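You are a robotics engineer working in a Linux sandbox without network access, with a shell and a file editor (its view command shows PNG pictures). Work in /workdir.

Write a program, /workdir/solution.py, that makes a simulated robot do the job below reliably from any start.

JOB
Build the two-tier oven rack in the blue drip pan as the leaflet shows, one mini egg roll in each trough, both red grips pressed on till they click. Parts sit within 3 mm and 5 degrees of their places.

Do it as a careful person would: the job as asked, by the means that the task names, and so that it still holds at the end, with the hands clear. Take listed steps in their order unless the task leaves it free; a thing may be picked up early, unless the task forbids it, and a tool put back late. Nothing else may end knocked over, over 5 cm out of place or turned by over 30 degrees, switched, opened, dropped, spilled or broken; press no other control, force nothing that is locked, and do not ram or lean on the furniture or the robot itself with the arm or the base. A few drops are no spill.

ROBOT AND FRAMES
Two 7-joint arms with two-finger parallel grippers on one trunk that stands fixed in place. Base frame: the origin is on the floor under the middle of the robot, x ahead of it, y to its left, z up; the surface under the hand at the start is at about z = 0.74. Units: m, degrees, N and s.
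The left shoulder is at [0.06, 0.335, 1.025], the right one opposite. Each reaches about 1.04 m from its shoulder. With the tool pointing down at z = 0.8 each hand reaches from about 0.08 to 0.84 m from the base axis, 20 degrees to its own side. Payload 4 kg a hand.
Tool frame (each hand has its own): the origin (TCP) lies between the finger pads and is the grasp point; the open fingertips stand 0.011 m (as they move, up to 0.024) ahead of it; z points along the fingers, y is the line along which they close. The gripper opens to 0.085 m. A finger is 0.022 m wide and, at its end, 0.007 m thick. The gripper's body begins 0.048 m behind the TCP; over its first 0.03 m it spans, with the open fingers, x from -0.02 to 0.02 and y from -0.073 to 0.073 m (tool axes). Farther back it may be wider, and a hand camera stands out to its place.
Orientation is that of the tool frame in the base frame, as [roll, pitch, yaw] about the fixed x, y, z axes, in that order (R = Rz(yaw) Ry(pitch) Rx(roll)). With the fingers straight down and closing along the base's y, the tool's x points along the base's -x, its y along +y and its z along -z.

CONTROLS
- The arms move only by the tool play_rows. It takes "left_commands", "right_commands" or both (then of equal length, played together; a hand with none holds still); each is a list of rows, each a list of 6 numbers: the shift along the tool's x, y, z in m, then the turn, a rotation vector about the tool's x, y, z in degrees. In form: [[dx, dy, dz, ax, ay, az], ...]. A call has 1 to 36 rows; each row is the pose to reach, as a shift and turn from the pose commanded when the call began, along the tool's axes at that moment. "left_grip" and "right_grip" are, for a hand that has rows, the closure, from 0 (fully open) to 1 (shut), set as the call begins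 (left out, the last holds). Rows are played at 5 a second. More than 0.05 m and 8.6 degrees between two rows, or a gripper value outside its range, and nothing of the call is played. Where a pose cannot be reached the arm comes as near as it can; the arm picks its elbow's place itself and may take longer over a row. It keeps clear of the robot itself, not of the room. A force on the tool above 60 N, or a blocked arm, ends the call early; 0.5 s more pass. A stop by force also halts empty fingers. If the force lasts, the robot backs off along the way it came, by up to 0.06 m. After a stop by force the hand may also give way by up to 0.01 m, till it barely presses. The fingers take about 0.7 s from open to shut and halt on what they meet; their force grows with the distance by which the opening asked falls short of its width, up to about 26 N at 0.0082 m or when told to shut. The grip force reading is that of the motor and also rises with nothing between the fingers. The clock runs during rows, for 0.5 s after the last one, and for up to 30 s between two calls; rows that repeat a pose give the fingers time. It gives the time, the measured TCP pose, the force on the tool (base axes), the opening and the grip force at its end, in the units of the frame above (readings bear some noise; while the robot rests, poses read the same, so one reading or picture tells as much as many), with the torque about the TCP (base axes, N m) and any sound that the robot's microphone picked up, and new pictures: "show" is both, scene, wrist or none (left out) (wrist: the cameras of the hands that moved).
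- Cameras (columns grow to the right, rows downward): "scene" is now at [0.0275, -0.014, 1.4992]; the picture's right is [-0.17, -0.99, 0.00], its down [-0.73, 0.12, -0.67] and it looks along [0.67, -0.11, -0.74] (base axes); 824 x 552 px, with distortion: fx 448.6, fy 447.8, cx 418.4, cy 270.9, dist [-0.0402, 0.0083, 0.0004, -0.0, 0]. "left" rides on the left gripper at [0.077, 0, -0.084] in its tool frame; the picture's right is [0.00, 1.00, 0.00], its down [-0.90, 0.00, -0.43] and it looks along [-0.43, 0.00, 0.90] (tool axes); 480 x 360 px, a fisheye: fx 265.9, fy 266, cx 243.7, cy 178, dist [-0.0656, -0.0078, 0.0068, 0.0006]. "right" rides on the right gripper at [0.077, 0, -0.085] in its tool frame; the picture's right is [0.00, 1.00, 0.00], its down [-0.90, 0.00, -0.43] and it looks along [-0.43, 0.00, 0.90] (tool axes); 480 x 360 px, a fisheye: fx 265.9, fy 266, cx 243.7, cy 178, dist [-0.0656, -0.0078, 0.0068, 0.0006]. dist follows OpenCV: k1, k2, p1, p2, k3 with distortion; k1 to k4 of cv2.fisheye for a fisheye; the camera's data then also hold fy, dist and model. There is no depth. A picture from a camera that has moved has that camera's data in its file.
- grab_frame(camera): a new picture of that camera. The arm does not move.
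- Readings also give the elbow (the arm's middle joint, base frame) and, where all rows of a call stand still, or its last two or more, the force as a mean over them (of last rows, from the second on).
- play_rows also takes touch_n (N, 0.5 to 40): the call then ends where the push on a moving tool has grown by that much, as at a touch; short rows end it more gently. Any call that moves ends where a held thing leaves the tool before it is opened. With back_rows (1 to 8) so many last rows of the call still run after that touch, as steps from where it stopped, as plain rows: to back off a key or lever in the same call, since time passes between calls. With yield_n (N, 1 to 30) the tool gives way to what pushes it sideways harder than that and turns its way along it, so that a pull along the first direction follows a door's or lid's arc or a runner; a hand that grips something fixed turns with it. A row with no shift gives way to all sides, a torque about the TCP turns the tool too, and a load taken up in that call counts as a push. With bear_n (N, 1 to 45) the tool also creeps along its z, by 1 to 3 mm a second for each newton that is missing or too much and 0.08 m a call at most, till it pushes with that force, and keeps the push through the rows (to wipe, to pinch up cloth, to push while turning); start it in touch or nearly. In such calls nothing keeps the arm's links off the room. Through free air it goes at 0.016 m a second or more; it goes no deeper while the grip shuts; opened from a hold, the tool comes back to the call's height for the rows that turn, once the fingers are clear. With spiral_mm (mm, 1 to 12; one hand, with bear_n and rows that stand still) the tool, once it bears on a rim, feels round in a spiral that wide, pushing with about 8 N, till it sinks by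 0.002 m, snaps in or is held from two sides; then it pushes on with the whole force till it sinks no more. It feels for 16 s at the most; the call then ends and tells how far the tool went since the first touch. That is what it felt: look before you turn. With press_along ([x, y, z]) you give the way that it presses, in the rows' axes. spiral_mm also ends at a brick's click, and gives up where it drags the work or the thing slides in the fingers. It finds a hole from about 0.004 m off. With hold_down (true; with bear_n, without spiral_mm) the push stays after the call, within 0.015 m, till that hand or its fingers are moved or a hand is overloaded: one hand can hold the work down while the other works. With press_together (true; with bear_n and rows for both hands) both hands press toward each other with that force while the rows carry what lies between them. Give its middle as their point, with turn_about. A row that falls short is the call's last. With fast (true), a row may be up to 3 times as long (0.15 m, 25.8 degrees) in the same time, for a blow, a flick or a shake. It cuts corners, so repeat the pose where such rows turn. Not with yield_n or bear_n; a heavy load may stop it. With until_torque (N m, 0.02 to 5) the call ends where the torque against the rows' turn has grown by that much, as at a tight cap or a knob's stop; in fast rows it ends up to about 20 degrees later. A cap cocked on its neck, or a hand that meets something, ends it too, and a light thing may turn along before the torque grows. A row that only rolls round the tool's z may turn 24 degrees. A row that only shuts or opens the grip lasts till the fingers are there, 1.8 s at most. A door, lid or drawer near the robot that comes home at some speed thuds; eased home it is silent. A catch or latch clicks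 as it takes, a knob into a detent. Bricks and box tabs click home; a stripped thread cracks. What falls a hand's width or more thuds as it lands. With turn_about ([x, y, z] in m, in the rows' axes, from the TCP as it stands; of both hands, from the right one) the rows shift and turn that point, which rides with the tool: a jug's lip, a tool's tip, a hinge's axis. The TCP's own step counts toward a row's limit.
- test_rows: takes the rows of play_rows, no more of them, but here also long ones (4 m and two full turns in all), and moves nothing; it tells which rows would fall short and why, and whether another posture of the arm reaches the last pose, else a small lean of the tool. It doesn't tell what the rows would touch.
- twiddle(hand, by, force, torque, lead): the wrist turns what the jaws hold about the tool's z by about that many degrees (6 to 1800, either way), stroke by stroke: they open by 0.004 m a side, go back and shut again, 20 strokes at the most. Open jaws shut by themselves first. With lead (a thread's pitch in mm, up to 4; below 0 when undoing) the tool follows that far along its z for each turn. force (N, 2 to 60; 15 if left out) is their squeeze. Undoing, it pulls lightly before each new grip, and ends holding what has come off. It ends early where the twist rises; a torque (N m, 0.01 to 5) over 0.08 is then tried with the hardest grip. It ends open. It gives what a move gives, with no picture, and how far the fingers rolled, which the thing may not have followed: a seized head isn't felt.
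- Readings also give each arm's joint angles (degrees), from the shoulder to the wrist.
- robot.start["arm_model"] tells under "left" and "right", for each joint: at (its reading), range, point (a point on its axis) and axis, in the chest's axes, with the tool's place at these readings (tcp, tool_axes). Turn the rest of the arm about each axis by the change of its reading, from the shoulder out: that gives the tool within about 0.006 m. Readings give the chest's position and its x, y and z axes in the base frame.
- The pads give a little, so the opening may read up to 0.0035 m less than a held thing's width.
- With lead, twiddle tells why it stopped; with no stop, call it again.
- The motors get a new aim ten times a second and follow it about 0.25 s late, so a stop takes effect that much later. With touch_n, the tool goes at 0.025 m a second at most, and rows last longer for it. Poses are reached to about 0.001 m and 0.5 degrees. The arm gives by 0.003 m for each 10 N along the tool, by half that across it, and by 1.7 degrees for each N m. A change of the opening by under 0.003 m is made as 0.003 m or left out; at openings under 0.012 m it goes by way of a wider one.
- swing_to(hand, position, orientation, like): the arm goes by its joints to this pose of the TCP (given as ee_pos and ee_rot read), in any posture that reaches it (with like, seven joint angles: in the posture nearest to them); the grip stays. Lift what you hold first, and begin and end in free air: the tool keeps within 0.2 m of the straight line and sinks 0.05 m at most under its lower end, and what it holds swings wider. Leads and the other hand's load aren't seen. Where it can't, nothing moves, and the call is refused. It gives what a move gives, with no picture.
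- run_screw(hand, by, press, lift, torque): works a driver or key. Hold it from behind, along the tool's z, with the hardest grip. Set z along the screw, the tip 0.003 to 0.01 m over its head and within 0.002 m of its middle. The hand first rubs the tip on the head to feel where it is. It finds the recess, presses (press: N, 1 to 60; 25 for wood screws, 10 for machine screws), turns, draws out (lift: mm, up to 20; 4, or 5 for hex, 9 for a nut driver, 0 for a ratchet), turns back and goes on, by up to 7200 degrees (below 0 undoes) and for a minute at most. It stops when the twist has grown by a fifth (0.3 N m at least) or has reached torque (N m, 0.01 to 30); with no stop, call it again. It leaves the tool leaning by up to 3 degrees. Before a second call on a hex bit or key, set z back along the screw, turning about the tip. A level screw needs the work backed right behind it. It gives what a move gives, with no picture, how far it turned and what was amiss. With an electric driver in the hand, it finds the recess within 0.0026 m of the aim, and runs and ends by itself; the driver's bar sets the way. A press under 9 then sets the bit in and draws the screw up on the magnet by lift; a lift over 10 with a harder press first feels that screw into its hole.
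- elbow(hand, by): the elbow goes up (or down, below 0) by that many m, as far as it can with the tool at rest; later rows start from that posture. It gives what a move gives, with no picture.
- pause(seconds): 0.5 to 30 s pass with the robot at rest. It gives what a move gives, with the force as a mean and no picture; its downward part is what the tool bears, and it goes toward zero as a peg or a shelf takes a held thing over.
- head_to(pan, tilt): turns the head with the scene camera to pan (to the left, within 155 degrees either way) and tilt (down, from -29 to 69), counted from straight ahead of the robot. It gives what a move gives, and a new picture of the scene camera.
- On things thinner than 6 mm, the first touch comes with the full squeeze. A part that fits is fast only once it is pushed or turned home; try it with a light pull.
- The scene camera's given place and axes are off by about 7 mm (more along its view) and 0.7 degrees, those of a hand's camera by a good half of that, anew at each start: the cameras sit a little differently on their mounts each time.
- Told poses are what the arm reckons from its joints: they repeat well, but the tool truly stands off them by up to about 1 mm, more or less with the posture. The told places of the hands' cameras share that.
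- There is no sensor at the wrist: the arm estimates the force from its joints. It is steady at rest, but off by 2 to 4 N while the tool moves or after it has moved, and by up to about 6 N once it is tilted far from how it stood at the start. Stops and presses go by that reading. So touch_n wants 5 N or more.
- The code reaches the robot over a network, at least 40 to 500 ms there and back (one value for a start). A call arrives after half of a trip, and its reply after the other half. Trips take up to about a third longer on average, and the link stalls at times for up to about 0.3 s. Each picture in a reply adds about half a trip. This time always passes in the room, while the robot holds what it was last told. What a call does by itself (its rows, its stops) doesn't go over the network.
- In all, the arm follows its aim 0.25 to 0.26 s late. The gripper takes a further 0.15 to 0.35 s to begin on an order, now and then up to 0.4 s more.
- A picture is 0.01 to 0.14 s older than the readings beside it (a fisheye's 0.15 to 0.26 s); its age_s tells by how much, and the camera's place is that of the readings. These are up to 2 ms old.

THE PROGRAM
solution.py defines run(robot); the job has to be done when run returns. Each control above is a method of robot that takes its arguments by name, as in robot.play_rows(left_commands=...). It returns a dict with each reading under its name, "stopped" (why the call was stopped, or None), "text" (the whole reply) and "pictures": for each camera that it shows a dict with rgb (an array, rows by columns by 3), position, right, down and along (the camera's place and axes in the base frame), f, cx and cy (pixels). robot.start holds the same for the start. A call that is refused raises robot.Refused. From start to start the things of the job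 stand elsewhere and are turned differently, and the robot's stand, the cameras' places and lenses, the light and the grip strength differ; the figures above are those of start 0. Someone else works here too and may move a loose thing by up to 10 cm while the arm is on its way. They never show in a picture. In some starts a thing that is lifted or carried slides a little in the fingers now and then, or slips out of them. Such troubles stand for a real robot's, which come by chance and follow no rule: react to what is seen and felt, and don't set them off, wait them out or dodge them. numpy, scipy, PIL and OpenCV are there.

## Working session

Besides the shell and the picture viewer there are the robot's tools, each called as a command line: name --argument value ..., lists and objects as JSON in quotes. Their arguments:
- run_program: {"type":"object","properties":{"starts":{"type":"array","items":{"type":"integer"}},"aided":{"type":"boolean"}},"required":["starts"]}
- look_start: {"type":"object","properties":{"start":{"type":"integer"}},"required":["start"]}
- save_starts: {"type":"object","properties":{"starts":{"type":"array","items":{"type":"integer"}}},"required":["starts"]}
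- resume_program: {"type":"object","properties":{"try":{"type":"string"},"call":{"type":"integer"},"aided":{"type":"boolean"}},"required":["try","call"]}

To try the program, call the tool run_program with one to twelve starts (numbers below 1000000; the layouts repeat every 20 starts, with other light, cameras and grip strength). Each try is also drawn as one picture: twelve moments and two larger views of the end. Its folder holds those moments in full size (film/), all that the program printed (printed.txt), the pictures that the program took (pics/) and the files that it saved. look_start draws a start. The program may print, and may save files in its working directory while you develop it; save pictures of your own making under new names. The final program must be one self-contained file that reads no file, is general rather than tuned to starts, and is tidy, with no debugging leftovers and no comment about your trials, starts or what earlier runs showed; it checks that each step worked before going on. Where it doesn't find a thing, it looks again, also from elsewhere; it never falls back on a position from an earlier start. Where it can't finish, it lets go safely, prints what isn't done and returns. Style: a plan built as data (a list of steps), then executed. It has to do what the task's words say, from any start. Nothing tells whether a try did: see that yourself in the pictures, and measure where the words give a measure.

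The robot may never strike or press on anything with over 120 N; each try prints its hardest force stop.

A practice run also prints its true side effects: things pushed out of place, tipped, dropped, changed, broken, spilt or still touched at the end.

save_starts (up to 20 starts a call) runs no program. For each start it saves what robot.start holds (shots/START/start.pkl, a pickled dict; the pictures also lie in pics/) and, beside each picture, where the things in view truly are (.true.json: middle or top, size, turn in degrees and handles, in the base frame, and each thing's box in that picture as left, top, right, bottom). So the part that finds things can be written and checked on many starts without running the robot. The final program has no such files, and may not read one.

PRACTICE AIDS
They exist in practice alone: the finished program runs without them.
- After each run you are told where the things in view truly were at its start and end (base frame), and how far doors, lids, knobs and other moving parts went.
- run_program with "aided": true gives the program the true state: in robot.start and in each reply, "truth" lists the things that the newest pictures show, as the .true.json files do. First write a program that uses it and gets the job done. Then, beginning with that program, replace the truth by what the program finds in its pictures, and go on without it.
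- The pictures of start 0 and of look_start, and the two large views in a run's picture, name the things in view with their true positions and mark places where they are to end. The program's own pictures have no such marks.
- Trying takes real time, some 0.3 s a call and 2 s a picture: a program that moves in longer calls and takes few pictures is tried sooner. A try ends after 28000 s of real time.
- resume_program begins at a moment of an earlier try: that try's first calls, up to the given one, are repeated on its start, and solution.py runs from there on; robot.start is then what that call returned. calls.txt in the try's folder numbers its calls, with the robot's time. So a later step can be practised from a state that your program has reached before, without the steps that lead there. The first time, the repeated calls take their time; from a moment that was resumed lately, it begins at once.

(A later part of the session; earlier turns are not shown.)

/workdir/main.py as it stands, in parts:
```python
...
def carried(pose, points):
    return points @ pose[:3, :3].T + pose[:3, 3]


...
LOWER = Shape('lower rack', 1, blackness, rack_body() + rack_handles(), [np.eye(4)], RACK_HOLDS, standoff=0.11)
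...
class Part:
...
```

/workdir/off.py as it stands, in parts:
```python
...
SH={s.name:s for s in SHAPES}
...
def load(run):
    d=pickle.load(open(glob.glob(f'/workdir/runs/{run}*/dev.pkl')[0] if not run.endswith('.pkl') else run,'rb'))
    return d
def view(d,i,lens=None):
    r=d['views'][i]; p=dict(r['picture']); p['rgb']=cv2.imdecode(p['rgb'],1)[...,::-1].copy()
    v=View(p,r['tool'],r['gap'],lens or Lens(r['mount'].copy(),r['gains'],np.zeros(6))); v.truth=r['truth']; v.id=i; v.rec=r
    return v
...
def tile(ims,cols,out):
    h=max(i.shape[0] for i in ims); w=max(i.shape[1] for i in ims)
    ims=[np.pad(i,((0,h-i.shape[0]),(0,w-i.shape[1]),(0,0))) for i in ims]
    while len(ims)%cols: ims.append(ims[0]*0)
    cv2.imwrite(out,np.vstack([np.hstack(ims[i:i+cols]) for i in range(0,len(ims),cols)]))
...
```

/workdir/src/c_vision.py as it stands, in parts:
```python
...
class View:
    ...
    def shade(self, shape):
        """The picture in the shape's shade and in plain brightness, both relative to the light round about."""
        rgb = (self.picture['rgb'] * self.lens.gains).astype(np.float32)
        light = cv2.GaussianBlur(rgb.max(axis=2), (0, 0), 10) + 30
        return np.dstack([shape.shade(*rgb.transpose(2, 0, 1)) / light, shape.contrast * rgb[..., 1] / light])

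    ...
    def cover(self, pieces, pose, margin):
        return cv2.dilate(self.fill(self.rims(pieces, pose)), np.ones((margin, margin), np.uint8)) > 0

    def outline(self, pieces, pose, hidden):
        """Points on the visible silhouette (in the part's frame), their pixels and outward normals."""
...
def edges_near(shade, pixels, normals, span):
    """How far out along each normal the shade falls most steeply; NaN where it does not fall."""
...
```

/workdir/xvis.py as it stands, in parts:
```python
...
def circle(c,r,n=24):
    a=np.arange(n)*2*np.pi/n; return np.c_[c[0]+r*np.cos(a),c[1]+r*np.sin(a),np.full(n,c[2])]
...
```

```bash
cd /workdir && cat dev.py off.py ed.py py.sh; ls; ls runs
```

```text
# ================================================================ DEV HARNESS
import pickle, time, os
np.set_printoptions(suppress=True, linewidth=200, precision=2)
NAMES = {PAN: 'blue drip pan', LOWER: 'black lower rack', UPPER: 'silver upper rack', ROLL: 'mini egg roll', LEG: 'rack leg', GRIP: 'red grip'}
CENTRE = {PAN: .009, LOWER: .023, UPPER: .022}
DEV = dict(n=0, calls=0, truth=[], cases=[], views={}, bench=None, t0=time.process_time())
_print = print
def print(*a): _print(f"[{DEV['calls']}]", *a, flush=True)
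def true_of(shape, pose, truth):
    c = carried(pose, np.array([0, 0, CENTRE.get(shape, 0)]))
    L = [t for t in truth if t['name'] == NAMES[shape]]
    if not L: return None
    t = min(L, key=lambda t: norm(t['centre'] - c)); d = (c - t['centre']) * 1e3
    if shape is GRIP and norm(d) > 25: return None
    ax = pose[:3, 1 if shape is GRIP else 0]; yaw = np.degrees(np.arctan2(ax[1], ax[0]))
    if shape is GRIP and t['tilt'] > 45: yaw += 90
    return d, (0 if shape is LEG else near_angle(2 * (yaw - t['yaw']), 0) / 2), t
def err(shape, pose, truth):
    e = true_of(shape, pose, truth)
    return '-' if e is None else '(%.1f %.1f %.1f|%.1f t%d)' % (*e[0], e[1], e[2]['tilt'])
_play = Arm.play
def play(self, rows, side='right', **o):
    DEV['calls'] += 1
    try: return _play(self, rows, side, **o)
    finally:
        r = self.reading; x = [l[:170] for l in r['text'].split('\n') if not l.startswith(('left_', 'right_', 'chest', 'head pan', 'clock', 'right joints', 'left joints')) and 'as much as was asked' not in l and 'picture' not in l]
        if x: print('   text', x)
        DEV.setdefault('log', []).append((DEV['calls'], o, len(rows), {k: v for k, v in r.items() if k.startswith('right') or k in ('stopped', 'clock')}))
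Arm.play = play
def watch(r):
    T = r.get('truth', []); b = DEV['bench']; old = DEV['truth']
    for t in T:
        L = [o for o in old if o['name'] == t['name']]
        if L and min(norm(np.array(o['centre']) - t['centre']) for o in L) > .008 and not (b.held and NAMES[b.held.shape] == t['name']) and not any(norm(carried(p.pose, np.array([0, 0, CENTRE.get(p.shape, 0)])) - t['centre']) < .005 for p in b.parts) and DEV['calls'] > 40: print('   WATCH', t['name'], t['centre'], t['yaw'], t['tilt'])
    DEV['truth'] = old + T
_look = Arm.look
def look(self):
    v = _look(self); watch(self.reading); v.truth = self.reading.get('truth', []); v.id = DEV['calls']; b = DEV['bench']
    DEV['views'][v.id] = dict(picture={**v.picture, 'rgb': cv2.imencode('.png', v.picture['rgb'][..., ::-1])[1]}, tool=v.tool, gap=v.gap, truth=v.truth,
        parts=[(p.shape.name, p.pose.copy(), p.built, p is b.held) for p in b.parts], in_hand=b.in_hand, mount=self.lens.mount.copy(), gains=self.lens.gains)
    if b.held and v.truth: print('   load', b.held.shape.name, err(b.held.shape, v.tool @ b.in_hand, v.truth), 'gap %.1f F %.1f' % (self.gap * 1e3, self.squeeze))
    return v
Arm.look = look
_match = match
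def match(views, shape, pose, slack, covers=(), pivot=None, **k):
    m = _match(views, shape, pose, slack, covers, pivot, **k)
    truth = [t for v in views for t in v.truth]
    DEV['cases'].append(dict(views=[v.id for v in views], shape=shape.name, pose=pose.copy(), slack=slack, covers=[(p.shape.name, p.pose.copy()) for p in covers], pivot=pivot, k=k, out=(m.pose.copy(), m.share, m.witnesses), gains=views[0].lens.gains, mount=views[0].lens.mount.copy(), lslack=views[0].lens.slack))
    if len(views) == 1 or 'spans' in k:
        print('   fit', shape.name, 'held' if pivot is not None else '', '%.2f/%d' % (m.share, m.witnesses), 'moved %.1f %.1f' % tuple(np.array(apart(pose, m.pose)) * (1e3, 1)), err(shape, m.pose, truth), *([twist_of(m.lens_offset) * [1e3, 1e3, 1e3, 1, 1, 1], 'table %.4f' % m.pose[2, 3]] if 'spans' in k else []))
    e = true_of(shape, m.pose, truth)
    if CHEAT and len(views) == 1 and e is not None and (not convincing(m) or norm(e[0]) > 5):
        e0 = true_of(shape, pose, truth)
        if e0 is not None and norm(e0[0]) < 4:
            print('   CHEAT', shape.name); m.pose = pose; m.share, m.witnesses = 1, 99
    return m
_search = Bench.search
def search(self, shape, views):
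    _search(self, shape, views); truth = views[-1].truth + [t for v in views for t in v.truth]; parts = self.loose(shape)
    es = [true_of(shape, p.pose, truth) for p in parts]
    print('search', shape.name, len(parts), 'missing %d' % self.missing(shape), *[err(shape, p.pose, truth) if e else p.place * 1e3 for p, e in zip(parts, es) if e is None or norm(e[0]) > 3])
Bench.search = search
_take = Builder.take
def take(self, part, move):
    if move.hold: print('take', part.shape.name, 'cost %.1f' % move.cost, stance_of(part.pose @ move.grasp), '->', stance_of(move.goal @ move.grasp))
    _take(self, part, move); print('   took gap %.1f F %.1f' % (self.arm.gap * 1e3, self.arm.squeeze), self.arm.reading['right_joint angles'])
Builder.take = take
_lower = Builder.lower
def lower(self, goal, entry, force):
    r = _lower(self, goal, entry, force); print('   lowered short %.1f' % (r * 1e3), self.arm.reading['right_ft_force'], self.arm.reading['right_joint angles']); return r
Builder.lower = lower
_init = Bench.__init__
def init(self, robot):
    _init(self, robot); DEV['bench'] = self
Bench.__init__ = init
_run = run
CHEAT = True
def run(robot):
    try: _run(robot)
    finally:
        pickle.dump({k: DEV[k] for k in ('cases', 'views', 'log')}, open('dev.pkl', 'wb'))
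        print('cpu %.0f' % (time.process_time() - DEV['t0']), 'views', len(DEV['views']))
"""offline helpers on dev.pkl files"""
import sys, pickle, glob, time
sys.path.insert(0,'/workdir')
from main import *
import main
np.set_printoptions(suppress=True, linewidth=200, precision=2)
SH={s.name:s for s in SHAPES}
NAMES = {PAN: 'blue drip pan', LOWER: 'black lower rack', UPPER: 'silver upper rack', ROLL: 'mini egg roll', LEG: 'rack leg', GRIP: 'red grip'}
CENTRE = {PAN: .009, LOWER: .023, UPPER: .022}
def load(run):
    d=pickle.load(open(glob.glob(f'/workdir/runs/{run}*/dev.pkl')[0] if not run.endswith('.pkl') else run,'rb'))
    return d
def view(d,i,lens=None):
    r=d['views'][i]; p=dict(r['picture']); p['rgb']=cv2.imdecode(p['rgb'],1)[...,::-1].copy()
    v=View(p,r['tool'],r['gap'],lens or Lens(r['mount'].copy(),r['gains'],np.zeros(6))); v.truth=r['truth']; v.id=i; v.rec=r
    return v
def true_of(shape, pose, truth):
    c = carried(pose, np.array([0, 0, CENTRE.get(shape, 0)]))
    L = [t for t in truth if t['name'] == NAMES[shape]]
    if not L: return None
    t = min(L, key=lambda t: norm(t['centre'] - c)); d = (c - t['centre']) * 1e3
    if shape is GRIP and norm(d) > 25: return None
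    ax = pose[:3, 1 if shape is GRIP else 0]; yaw = np.degrees(np.arctan2(ax[1], ax[0]))
    if shape is GRIP and t['tilt'] > 45: yaw += 90
    return d, (0 if shape is LEG else near_angle(2 * (yaw - t['yaw']), 0) / 2), t
def err(shape, pose, truth):
    e = true_of(shape, pose, truth)
    return '-' if e is None else '(%.1f %.1f %.1f|%.1f t%d)' % (*e[0], e[1], e[2]['tilt'])
def true_pose(shape,t):
    return moved(np.array(t['centre']) - Z * CENTRE.get(shape, 0)) @ turned('z', t['yaw'])
def draw(v,items,sc=2,crop=None,img=None):
    im=cv2.resize((v.picture['rgb'] if img is None else img)[...,::-1],None,fx=sc,fy=sc,interpolation=cv2.INTER_CUBIC)
    for shape,pose,col in items:
        _,px,_=v.outline(shape.faces or shape.solid,pose,v.blind)
        for p in px: cv2.circle(im,tuple(np.round((p+.5)*sc-.5).astype(int)),1,col,-1)
    if crop: im=im[crop[1]*sc:crop[3]*sc,crop[0]*sc:crop[2]*sc]
    return im
def tile(ims,cols,out):
    h=max(i.shape[0] for i in ims); w=max(i.shape[1] for i in ims)
    ims=[np.pad(i,((0,h-i.shape[0]),(0,w-i.shape[1]),(0,0))) for i in ims]
    while len(ims)%cols: ims.append(ims[0]*0)
    cv2.imwrite(out,np.vstack([np.hstack(ims[i:i+cols]) for i in range(0,len(ims),cols)]))
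def survey_set(run, n=10):
    d=load(run); ids=list(d['views'])[:n]
    lens=Lens(d['views'][ids[0]]['mount'].copy()); vs=[view(d,i,lens) for i in ids]
    lens.gains=wood_gains(vs[:4]); truth=list({(t['name'],tuple(t['centre'])):t for v in vs for t in v.truth}.values())
    p=true_pose(LOWER,[t for t in truth if t['name']==NAMES[LOWER]][0])
    m=match(vs,LOWER,p,np.array([.01,.01,0,0,0,5]),spans=(14,10,8,6,4,3,2,2))
    lens.mount=lens.mount@m.lens_offset; lens.slack=np.zeros(6)
    return vs,truth
def showlog(d,a,b):
    for n,o,k,r in d['log']:
        if a<=n<=b:
            T=moved(r['right_ee_pos'])@turned('xyz',r['right_ee_rot']); s=stance_of(T)
            print(n,'t%.1f'%r['clock'],k,{x:(round(y,3) if isinstance(y,float) else y) for x,y in o.items() if x!='press_along'},np.round(s[:3]*1e3,1),np.round(s[3:],1),'F',r['right_ft_force'],'gap %.1f %.1f'%(r['right_finger_gap']*1e3,r['right_gripper_force']),(r['stopped'] or '')[:40])
def sub(f,a,b,n=1):
    f={'a':'src/a_geometry.py','b':'src/b_shapes.py','c':'src/c_vision.py','d':'src/d_arm.py','e':'src/e_job.py'}.get(f,f)
    s=open(f).read(); assert a in s,(f,a); assert n==0 or s.count(a)==1,(f,a,s.count(a)); open(f,'w').write(s.replace(a,b))
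#!/bin/sh
cd /workdir; PYTHONPATH=/workdir:$PYTHONPATH exec python "$@"
__pycache__
dev.py
ed.py
exp_roll.py
main.py
mk.sh
off.py
pics
py.sh
runs
shots
solution.py
src
start0
tmp
xlib.py
xvis.py
002_start0
003_start0
004_start0
004_start5
004_start8
005_start0
006_start0
007_start0
008_start0
009_start0
010_start0
011_start0
012_start0
013_start1
013_start2
013_start3
013_start4
013_start5
013_start6
014_start1
015_start1
016_start1
017_start0
017_start1
017_start3
018_start1
018_start3
019_start0
019_start1
020_start1
020_start2
```

View /workdir/tmp/a.png

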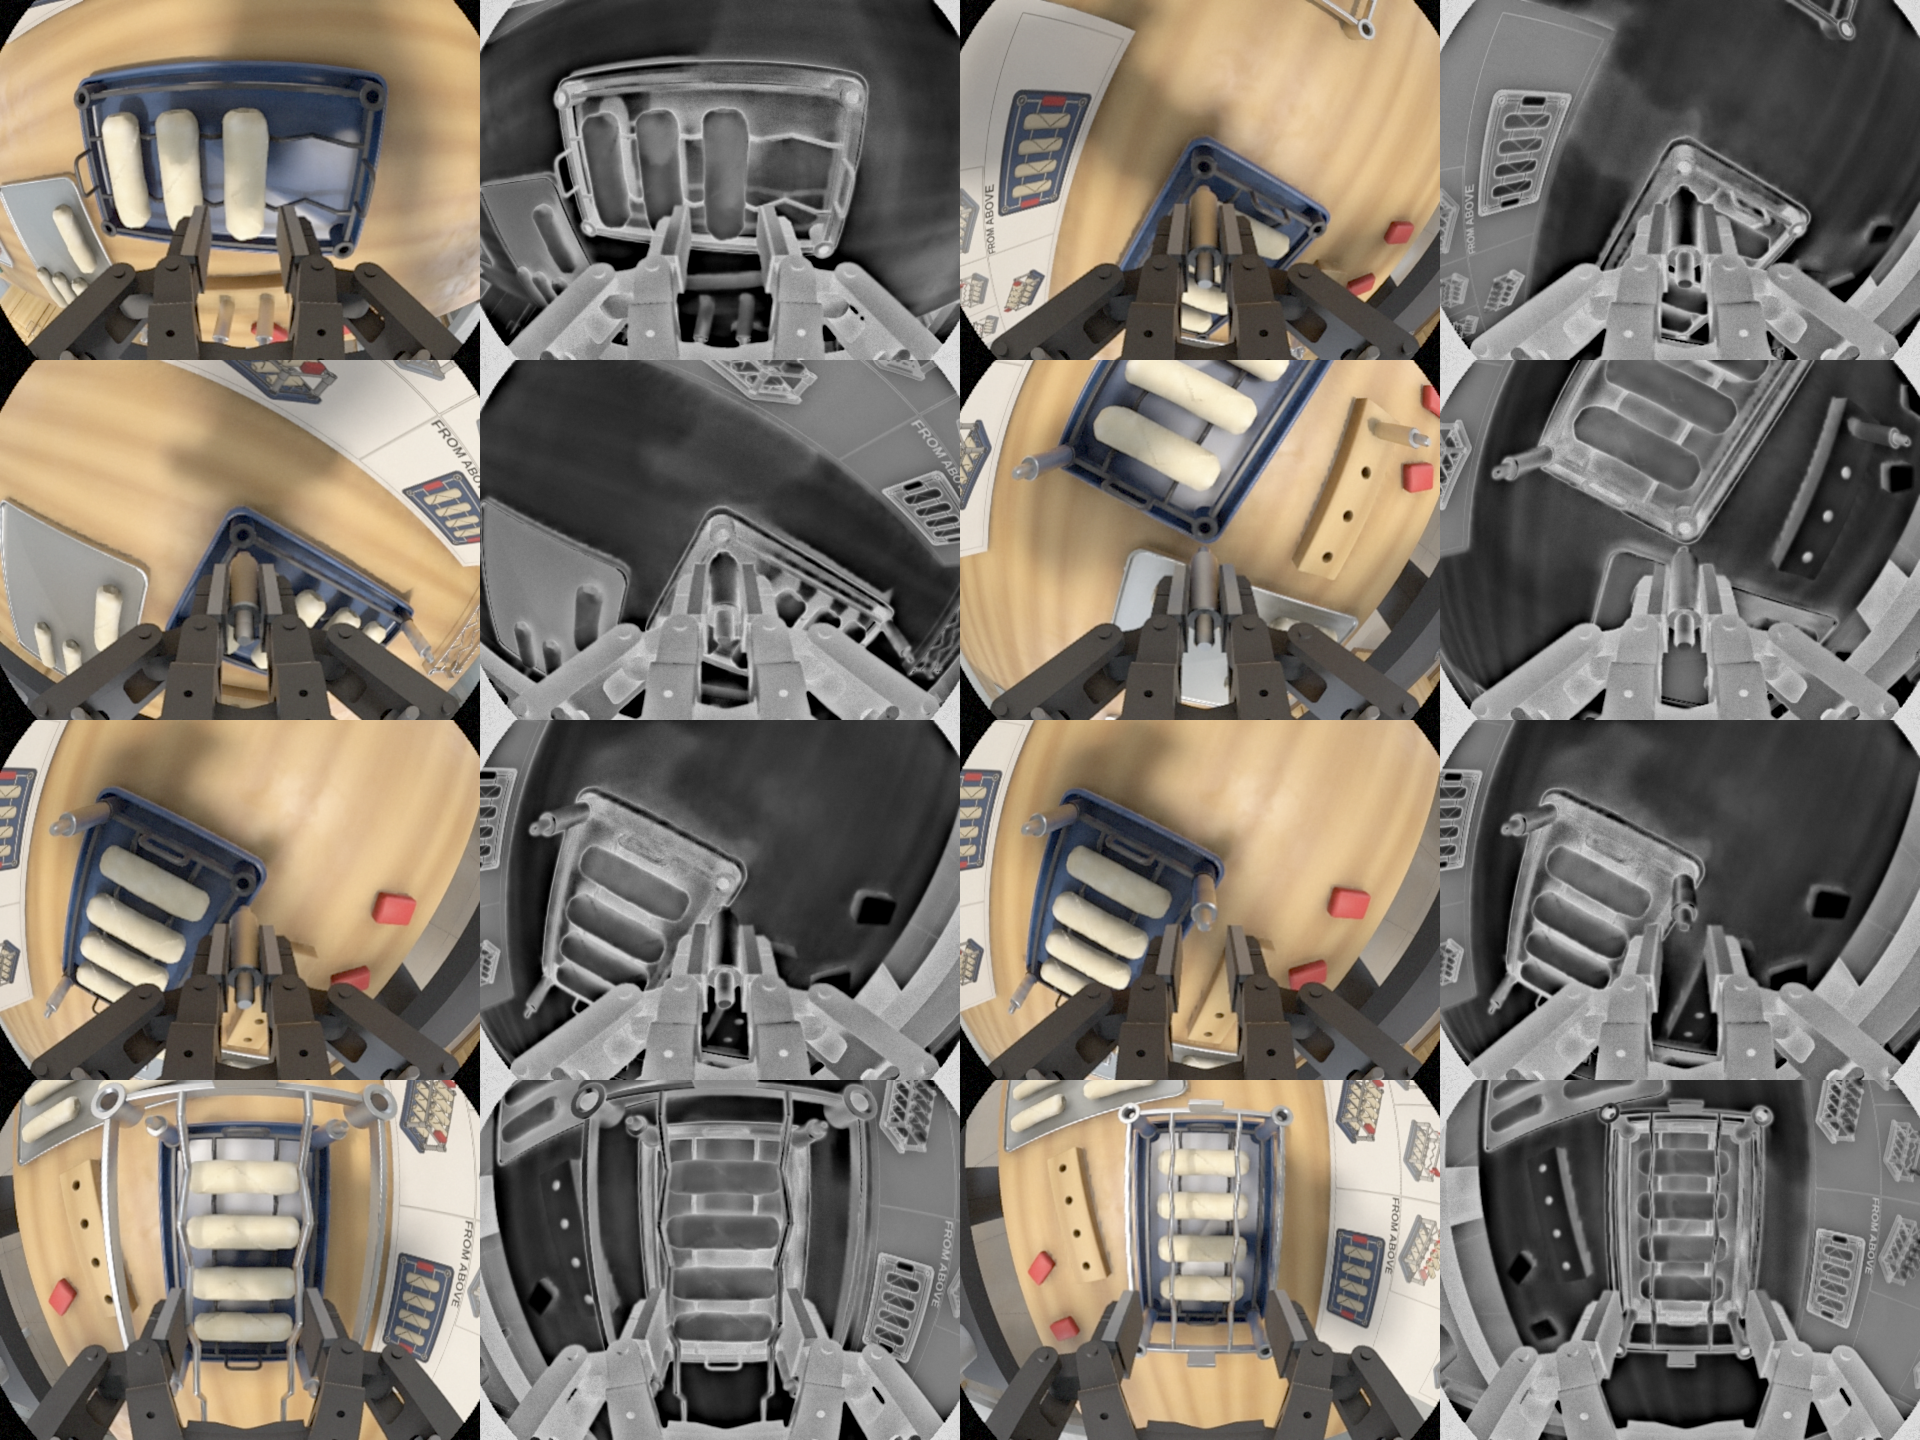

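```bash
cd /workdir && cat exp_roll.py; ls tmp; ls runs/016_start1; cat runs/016_start1/printed.txt | cut -c1-200 | head -150
```

```text
def run(robot):
    np.set_printoptions(suppress=True, precision=1, linewidth=200)
    b = Builder(robot); arm = b.arm; arm.park_left(np.array([0.35, 0.5]))
    cmd = arm.tool; rng = np.random.default_rng(1)
    def go(tools, tag, **o):
        nonlocal cmd
        st = stances_between([stance_of(cmd)] + [stance_of(t) for t in tools], o.pop('stride', .04))
        arm.play([twist_of(inv(cmd) @ tool_at(s)) for s in st], **o); cmd = tools[-1]
        e = np.r_[(arm.tool[:3, 3] - cmd[:3, 3]) * 1e3, Rotation.from_matrix(arm.tool[:3, :3] @ cmd[:3, :3].T).as_rotvec(degrees=True)]
        return '%s %s' % (tag, e)
    for k in range(7):
        T = tool_at([.55 + .08 * rng.normal() * .5, -.15 + .1 * rng.normal(), .9, -150 + 30 * rng.normal(), 10, 0])
        print(go([raised(T, .05), T], 'far'), go([T], 'same'), go([moved([.001, .001, -.02]) @ T], 'down'), go([raised(T, -.04)], 'touch', touch_n=9, stride=.002), go([moved([.001, 0, -.04]) @ T], 'x+1'), arm.reading['right_elbow'])
a.png
b.png
ba1.py
c.png
g1.py
hand.py
leaf.py
leaf2.py
m0.png
m1.png
m2.png
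m3.png
m4.png
mont.py
ortho.py
t1.py
t2.py
t3.py
t4.py
t5.py
t6.py
t7.py
t8.py
t9.py
t_col.py
t_detect.py
t_shade.py
truth.py
calls.txt
dev.pkl
film
film.png
pics
printed.txt
solution.py
[14] search drip pan 1 missing 0
[14] search lower rack 1 missing 0
[26]    fit lower rack  0.99/6 moved 0.0 0.2 (-0.3 0.3 0.0|-0.1 t0) [ 0.44  2.04  3.13 -0.13  0.21  0.14] table 0.7400
[28]    fit drip pan  1.00/1 moved 0.7 0.1 (-0.6 1.1 0.0|0.3 t0)
[40] search upper rack 1 missing 0
[40] search egg roll 8 missing 0
[40] search red grip 2 missing 0 [ 413.67 -288.17  748.  ]
[40] search leg 4 missing 0
[40] take lower rack cost 0.0 [  0.46  -0.47   0.77 -85.1    0.     0.  ] -> [  0.63  -0.18   0.77 -98.69   0.     0.  ]
[42]    fit lower rack  0.97/1 moved 0.2 0.1 (-0.3 0.1 0.0|-0.1 t0)
[47]    took gap 54.1 F 40.8 [-48.5, 44.5, -44.3, 107.9, 43.1, 45.7, 75.8]
[49]    load lower rack (-0.4 0.6 -0.9|0.0 t0) gap 54.1 F 41.8
[49]    fit lower rack held 0.93/1 moved 0.3 0.3 (-0.1 0.8 -0.8|-0.3 t0)
[49]    fit drip pan  0.99/1 moved 0.2 0.0 (-0.8 1.1 0.0|0.3 t0)
[53]    lowered short -0.1 [0.7, -0.2, 0.2] [-2.6, 60.3, -37.0, 71.9, 37.2, 59.6, 42.7]
[56]    fit drip pan  1.00/1 moved 0.3 0.0 (-1.0 1.2 0.0|0.3 t0)
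[56]    fit lower rack  0.85/1 moved 0.3 0.1 (-0.7 0.9 0.0|0.4 t0)
[56] done: lower rack into the pan
[56] take egg roll cost 1.4 [   0.56    0.16    0.77 -182.03    4.96   -7.03] -> [   0.64   -0.11    0.79 -189.26    4.96   -7.03]
[58]    fit egg roll  0.97/1 moved 0.3 0.6 (-0.9 0.4 0.0|0.2 t0)
[62]    took gap 23.1 F 2.7 [37.0, 62.1, -18.6, 50.6, 17.6, 60.9, -53.2]
[64]    load egg roll (0.0 0.1 -0.2|0.4 t1) gap 23.1 F 3.3
[64]    fit lower rack  0.84/1 moved 0.2 0.1 (-0.7 1.0 0.0|0.5 t0)
[70]    fit lower rack  0.78/1 moved 0.1 0.0 (-0.6 1.0 0.0|0.4 t0)
[70]    fit egg roll  0.96/1 moved 1.1 0.0 (-0.6 0.4 0.0|0.5 t5)
[70] done: egg roll into the lower trough at -66 mm
[70] take egg roll cost 2.5 [   0.56    0.11    0.77 -181.01    0.     -7.  ] -> [   0.64   -0.16    0.79 -188.57    0.     -7.  ]
[72]    fit egg roll  0.99/1 moved 0.7 0.1 (-0.2 0.2 0.0|0.0 t0)
[78]    took gap 23.1 F 3.5 [29.9, 60.7, -22.5, 55.1, 16.6, 62.5, -48.8]
[80]    load egg roll (0.2 1.0 -0.6|0.4 t2) gap 23.1 F 3.5
[80]    fit lower rack  0.74/1 moved 0.3 0.1 (-0.8 1.2 0.0|0.6 t0)
[87]    fit lower rack  0.72/1 moved 0.2 0.0 (-0.7 1.0 0.0|0.5 t0)
[87]    fit egg roll  0.99/1 moved 1.2 0.1 (-0.3 1.1 0.0|0.4 t10)
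[87] done: egg roll into the lower trough at -22 mm
[87] take egg roll cost 2.5 [   0.56    0.06    0.77 -180.75    0.     -7.  ] -> [   0.63   -0.2     0.79 -188.47   -0.     -7.  ]
[89]    fit egg roll  0.98/1 moved 0.5 0.3 (-1.0 0.3 0.0|-0.0 t0)
[95]    took gap 22.9 F 4.1 [24.5, 56.1, -22.5, 65.6, 15.4, 56.4, -46.1]
[97]    load egg roll (-0.7 1.2 -0.1|0.5 t0) gap 22.9 F 3.6
[97]    fit lower rack  0.83/1 moved 0.2 0.0 (-0.9 1.1 0.0|0.6 t0)
[104]    fit lower rack  0.77/1 moved 0.1 0.0 (-0.8 1.0 0.0|0.6 t0)
[104]    fit egg roll  0.97/1 moved 0.8 0.2 (-0.1 0.5 0.0|0.3 t11)
[104] done: egg roll into the lower trough at 22 mm
[104] take egg roll cost 4.3 [   0.45    0.17    0.77 -181.26    0.      7.  ] -> [   0.62   -0.24    0.79 -188.41    0.      7.  ]
[106]    fit egg roll  0.94/1 moved 0.4 0.3 (-0.7 -0.4 0.0|0.1 t0)
[111]    text ['stopped in row 1 (right hand): the held thing left the tool; the commanded pose is now the measured one']
[111] egg roll into the lower trough at 66 mm: stopped in row 1 (right hand): the held thing left the tool; the commanded pose is now the measured one
[111] take egg roll cost 4.3 [   0.45    0.17    0.77 -180.93    0.      7.  ] -> [   0.62   -0.24    0.79 -188.41    0.      7.  ]
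[113]    WATCH mini egg roll [0.446, 0.182, 0.754] -1.0 89
[113]    fit egg roll  0.12/1 moved 2.3 1.4 (-2.8 -17.4 3.0|1.5 t89)
[115]    fit egg roll  0.30/1 moved 1.3 2.4 (-1.9 -15.8 3.0|2.5 t89)
[127] search egg roll 5 missing 0 (0.3 0.9 3.0|0.3 t89)
[127] egg roll into the lower trough at 66 mm: the egg roll was not where it had been
[127] take egg roll cost 4.5 [   0.45    0.18    0.77 -180.68   -0.      7.  ] -> [   0.62   -0.24    0.79 -188.41    0.      7.  ]
[129]    fit egg roll  0.78/1 moved 1.5 0.9 (-0.2 2.2 3.0|-0.5 t89)
[133]    took gap 22.9 F 3.8 [64.2, 64.7, 28.3, 45.4, -21.3, 79.6, -46.5]
[135]    load egg roll (0.5 1.2 3.0|0.5 t90) gap 22.9 F 3.2
[135]    fit lower rack  0.79/1 moved 0.3 0.3 (-0.5 0.8 0.0|0.3 t0)
[142]    fit lower rack  0.71/1 moved 0.3 0.1 (-0.8 0.8 0.0|0.4 t0)
[142]    fit egg roll  0.87/1 moved 1.1 0.5 (0.3 1.0 2.0|-0.2 t92)
[142] done: egg roll into the lower trough at 66 mm
[142] take leg cost 0.0 [   0.48   -0.08    0.8  -119.92    0.      0.  ] -> [   0.67   -0.28    0.81 -248.61    0.      0.  ]
[144]    fit leg  0.93/1 moved 0.8 0.0 (0.4 1.1 0.0|0.0 t0)
[150]    took gap 14.8 F 41.7 [36.2, 37.7, 9.1, 94.4, -7.6, 48.5, 36.1]
[152]    load leg (0.2 -0.4 0.4|0.0 t0) gap 14.8 F 41.4
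[152]    fit lower rack  0.66/1 moved 0.7 0.2 (-0.2 1.0 0.0|0.2 t0)
[156]    lowered short 0.1 [-1.1, 0.1, 3.4] [21.4, 58.0, 39.0, 65.3, -34.8, 67.8, -52.5]
[159]    fit lower rack  0.67/1 moved 0.3 0.1 (-0.5 1.0 0.0|0.2 t0)
[159]    fit leg  0.87/1 moved 0.4 0.0 (-0.5 0.1 0.0|0.0 t0)
[159] done: leg into the socket at 100, 58 mm
[159] take leg cost 0.1 [   0.48   -0.12    0.8  -120.17    5.      0.  ] -> [   0.7    -0.09    0.81 -158.77    5.      0.  ]
[161]    fit leg  0.83/1 moved 0.8 0.0 (-0.0 1.1 0.0|0.0 t0)
[165]    took gap 14.8 F 42.1 [27.6, 34.0, 5.4, 102.6, -9.9, 40.2, 44.1]
[167]    load leg (0.3 0.7 0.2|0.0 t0) gap 14.8 F 42.4
[167]    fit lower rack  0.60/1 moved 0.6 0.1 (0.2 1.0 0.0|0.4 t0)
[167]    CHEAT lower rack
[169]    lowered short 0.1 [-0.6, -1.4, 4.8] [26.9, 61.2, 17.5, 50.1, -17.0, 65.7, 8.8]
[172]    fit lower rack  0.57/1 moved 0.4 0.2 (-0.8 1.1 0.0|0.4 t0)
[172]    CHEAT lower rack
[172]    fit leg  0.93/1 moved 0.2 0.0 (0.0 0.8 0.0|0.0 t0)
[172] done: leg into the socket at -100, 58 mm
[172] take leg cost 0.0 [   0.49   -0.16    0.8  -120.25    0.      0.  ] -> [   0.59   -0.07    0.81 -248.77    0.      0.  ]
[174]    fit leg  0.83/1 moved 0.7 0.0 (0.2 1.4 0.0|0.0 t0)
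[180]    took gap 14.8 F 41.9 [26.1, 34.7, 7.0, 100.9, -6.1, 44.9, 44.0]
[182]    load leg (-0.4 -0.1 0.0|0.0 t0) gap 14.8 F 42.0
[182]    fit lower rack  0.56/1 moved 1.2 0.1 (-1.4 1.7 0.0|0.1 t0)
[182]    CHEAT lower rack
[186]    lowered short 0.1 [-2.6, -1.3, 4.2] [44.8, 55.0, 38.6, 72.7, -34.5, 63.8, -72.4]
[189]    fit lower rack  0.61/1 moved 2.1 0.2 (-1.5 2.8 0.0|-0.0 t0)
[189]    fit leg  0.80/1 moved 0.2 0.0 (-0.3 0.6 0.0|0.0 t0)
[189] done: leg into the socket at -100, -58 mm
[189] take leg cost 0.0 [   0.49   -0.2     0.8  -120.04    0.      0.  ] -> [   0.56   -0.26    0.81 -249.02    0.      0.  ]
[191]    fit leg  0.79/1 moved 0.7 0.0 (-0.1 1.4 0.0|0.0 t0)
[195]    took gap 14.8 F 41.8 [22.0, 33.5, 7.6, 103.3, -6.1, 43.6, 48.7]
[197]    load leg (-0.4 0.4 0.6|0.0 t0) gap 14.8 F 41.4
[197]    fit lower rack  0.43/1 moved 3.0 0.0 (-1.0 -0.1 0.0|0.0 t0)
[197]    CHEAT lower rack
[201]    lowered short 0.2 [-0.7, -0.7, 0.4] [31.4, 46.2, 39.7, 93.9, -34.6, 53.1, -48.2]
[204]    fit lower rack  0.42/1 moved 1.3 0.7 (-0.8 -0.4 0.0|0.2 t0)
[204]    CHEAT lower rack
[204]    fit leg  0.93/1 moved 0.8 0.0 (-0.2 0.4 0.0|0.0 t0)
[204] done: leg into the socket at 100, -58 mm
[204] take upper rack cost 0.3 [   0.7    -0.5     0.77 -180.59   10.      0.  ] -> [  0.63  -0.18   0.84 -99.02  10.     0.  ]
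[206]    fit upper rack  0.96/1 moved 0.8 0.1 (0.2 0.9 0.0|0.5 t0)
[210]    took gap 54.1 F 41.2 [-7.0, 54.9, 18.8, 67.3, -23.0, 51.6, 29.1]
[212]    load upper rack (-0.3 0.8 0.1|0.1 t0) gap 54.1 F 42.2
[212]    fit upper rack held 0.78/1 moved 1.4 0.5 (-0.2 0.6 1.4|-0.1 t0)
[212]    fit lower rack  0.55/1 moved 0.4 0.6 (-0.3 0.4 0.0|0.4 t0)
[212]    CHEAT lower rack
[216]    lowered short 1.5 [-1.9, -1.3, 4.2] [9.9, 46.5, -0.4, 75.2, -11.0, 55.5, 77.1]
[219]    fit lower rack  0.62/1 moved 0.2 0.5 (-0.3 0.8 0.0|0.5 t0)
[219]    fit upper rack  0.91/1 moved 0.3 0.4 (-0.2 1.0 0.0|-0.4 t0)
[219] done: upper rack on to the legs
[221]    fit red grip  1.00/1 moved 0.4 0.2 (-0.6 -0.0 0.0|0.2 t90)
[221] take red grip cost 3.3 [  0.42  -0.21   0.77 -55.76  40.     0.  ] -> [   0.5    -0.49    0.77 -270.    -50.     -0.  ]
[224]    fit red grip  0.94/1 moved 0.9 0.0 (-0.1 0.6 0.0|0.2 t90)
[228]    took gap 42.1 F 40.0 [-32.2, 57.8, -44.3, 101.0, 3.4, 54.0, 118.2]
[231]    load red grip (-0.3 0.6 0.5|89.7 t0) gap 42.1 F 40.6
[231]    fit red grip held 0.94/1 moved 2.7 0.9 (-0.1 3.3 0.7|89.7 t0)
[234]    lowered short 0.4 [-1.7, -2.1, 2.3] [-31.6, 66.4, 21.8, 73.0, -49.8, 91.5, -20.5]
[236] take red grip cost 0.0 [   0.5    -0.48    0.77 -180.      5.      0.  ] -> [   0.65   -0.08    0.88 -189.39    5.      0.  ]
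[238]    fit red grip  1.00/1 moved 2.9 0.0 (-0.5 0.7 0.0|-90.0 t0)
[242]    took gap 15.1 F 42.2 [-11.4, 35.9, 12.7, 107.5, -16.8, 33.6, 35.2]
[244]    load red grip (-0.9 0.4 -0.4|89.7 t0) gap 15.1 F 42.0
[244]    fit red grip held 1.00/1 moved 0.7 0.3 (-0.9 0.1 -1.0|89.7 t0)
[244]    fit upper rack  0.94/1 moved 1.0 0.1 (-1.1 0.5 0.0|-0.5 t0)
[247]    lowered short 0.4 [-1.8, 0.1, 3.6] [32.9, 50.1, 18.5, 61.6, -12.8, 65.6, -25.8]
[248]    text ['heard: snap']
[252]    fit upper rack  0.89/1 moved 0.5 0.0 (-1.8 0.9 0.0|-0.5 t0)
[252]    fit red grip  0.98/1 moved 0.9 0.7 (-0.8 0.3 0.0|-89.8 t0)
[252] done: red grip on to the tab at -100 mm
[254]    fit red grip  1.00/1 moved 1.4 0.5 -
[254] take red grip cost 3.3 [  0.42  -0.3    0.77 -75.2   45.    -0.  ] -> [   0.5    -0.49    0.77 -270.    -45.      0.  ]
[256]    fit red grip  0.99/1 moved 0.5 0.1 -
[260]    took gap 42.1 F 41.0 [-47.4, 56.1, -36.4, 104.1, -8.9, 53.2, 129.6]
[263]    load red grip - gap 42.1 F 41.2
[263]    fit red grip held 0.92/1 moved 4.5 2.3 -
[267]    lowered short -0.3 [-0.3, -1.7, 2.9] [-23.5, 64.2, 33.4, 77.8, -54.8, 90.7, -16.4]
[269] take red grip cost 0.0 [   0.5    -0.48    0.77 -180.      0.      0.  ] -> [   0.61   -0.27    0.88 -189.52   -0.      0.  ]
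[271]    fit red grip  1.00/1 moved 5.3 0.5 -
[275]    took gap 15.1 F 41.2 [-1.2, 40.0, 27.3, 102.4, -25.4, 43.6, 42.4]
[277]    load red grip - gap 15.1 F 41.0
[277]    fit red grip held 0.97/1 moved 0.4 1.0 -
[277]    fit upper rack  0.89/1 moved 0.7 0.0 (-1.1 0.8 0.0|-0.5 t0)
[281]    lowered short 0.7 [-1.6, -0.8, 5.5] [23.2, 43.9, 32.1, 78.7, -24.3, 63.1, 2.6]
[282]    text ['heard: snap']
[286]    fit upper rack  0.89/1 moved 0.3 0.0 (-0.8 0.6 0.0|-0.5 t0)
[286]    fit red grip  1.00/1 moved 1.0 0.6 -
[286] done: red grip on to the tab at 100 mm
[286] take egg roll cost 6.9 [   0.56    0.      0.78 -182.91    9.7   -14.21] -> [   0.64   -0.11    0.86 -191.94    9.7   -14.21]
[288]    fit egg roll  0.97/1 moved 1.1 0.5 (-0.7 -0.1 -1.0|-0.0 t0)
```

```bash
cd /workdir && cat tmp/t_shade.py; cat > tmp/u1.py <<'EOF'
from off import *
d=load('016_start1')
ims=[]
for c in d['cases']:
    if c['shape']=='lower rack' and len(c['views'])==1 and c['views'][0] in (167,197,204,182):
        v=view(d,c['views'][0]); pose=c['out'][0] if 0 else c['pose']
        covers=[Part(SH[n],p) for n,p in c['covers']]
        hidden=v.blind|v.cover([carried(p.pose,q) for p in covers for q in p.shape.solid],np.eye(4),5)
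        pts,px,nr=v.outline(LOWER.solid,pose,hidden)
        out=edges_near(v.shade(LOWER),px,nr,2)
        x0,y0=np.maximum(px.min(0).astype(int)-10,0); x1,y1=px.max(0).astype(int)+10
        sc=3
        g=(v.picture['rgb']/255.)**.6*255
        im=cv2.resize(g.astype(np.uint8)[...,::-1],None,fx=sc,fy=sc,interpolation=cv2.INTER_CUBIC)
        for p,o in zip(px,out): cv2.circle(im,tuple(np.round((p+.5)*sc-.5).astype(int)),1,(0,255,0) if abs(o)<1.2 else (0,0,255) if np.isnan(o) else (0,255,255),-1)
        ims.append(im[y0*sc:y1*sc,x0*sc:x1*sc])
tile(ims,2,'tmp/a.png')
EOF
./py.sh tmp/u1.py
```

```text
import sys,time,pickle,json,glob; sys.path.insert(0,'/workdir')
exec(''.join(open(f'/workdir/src/{n}.py').read() for n in('a_geometry','b_shapes','c_vision')))
rows=[]
for s,h in [(17,'left'),(8,'left'),(12,'right'),(16,'right')]:
    st=pickle.load(open(f'shots/{s}/start.pkl','rb')); lens=Lens(np.eye(4))
    v=View(st['pictures'][h],moved(st[h+'_ee_pos'])@turned('xyz',st[h+'_ee_rot']),st[h+'_finger_gap'],lens)
    px=v.picture['rgb'].reshape(-1,3).astype(float); w=px[(px[:,0]>px[:,1])&(px[:,1]>1.15*px[:,2])&(px[:,0]>1.6*px[:,2])&(px[:,0]>60)]; lens.gains=WOOD/np.median(w,0)
    r=[(v.picture['rgb']*lens.gains).clip(0,255)[...,::-1].astype(np.uint8)]
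    for sh in (ROLL,UPPER,LOWER):
        a,b=v.shade(sh),1; r.append(cv2.cvtColor(((a/b).clip(-.8,.8)*159+128).astype(np.uint8),cv2.COLOR_GRAY2BGR))
    rows.append(np.hstack(r))
cv2.imwrite('tmp/a.png',np.vstack(rows))
```

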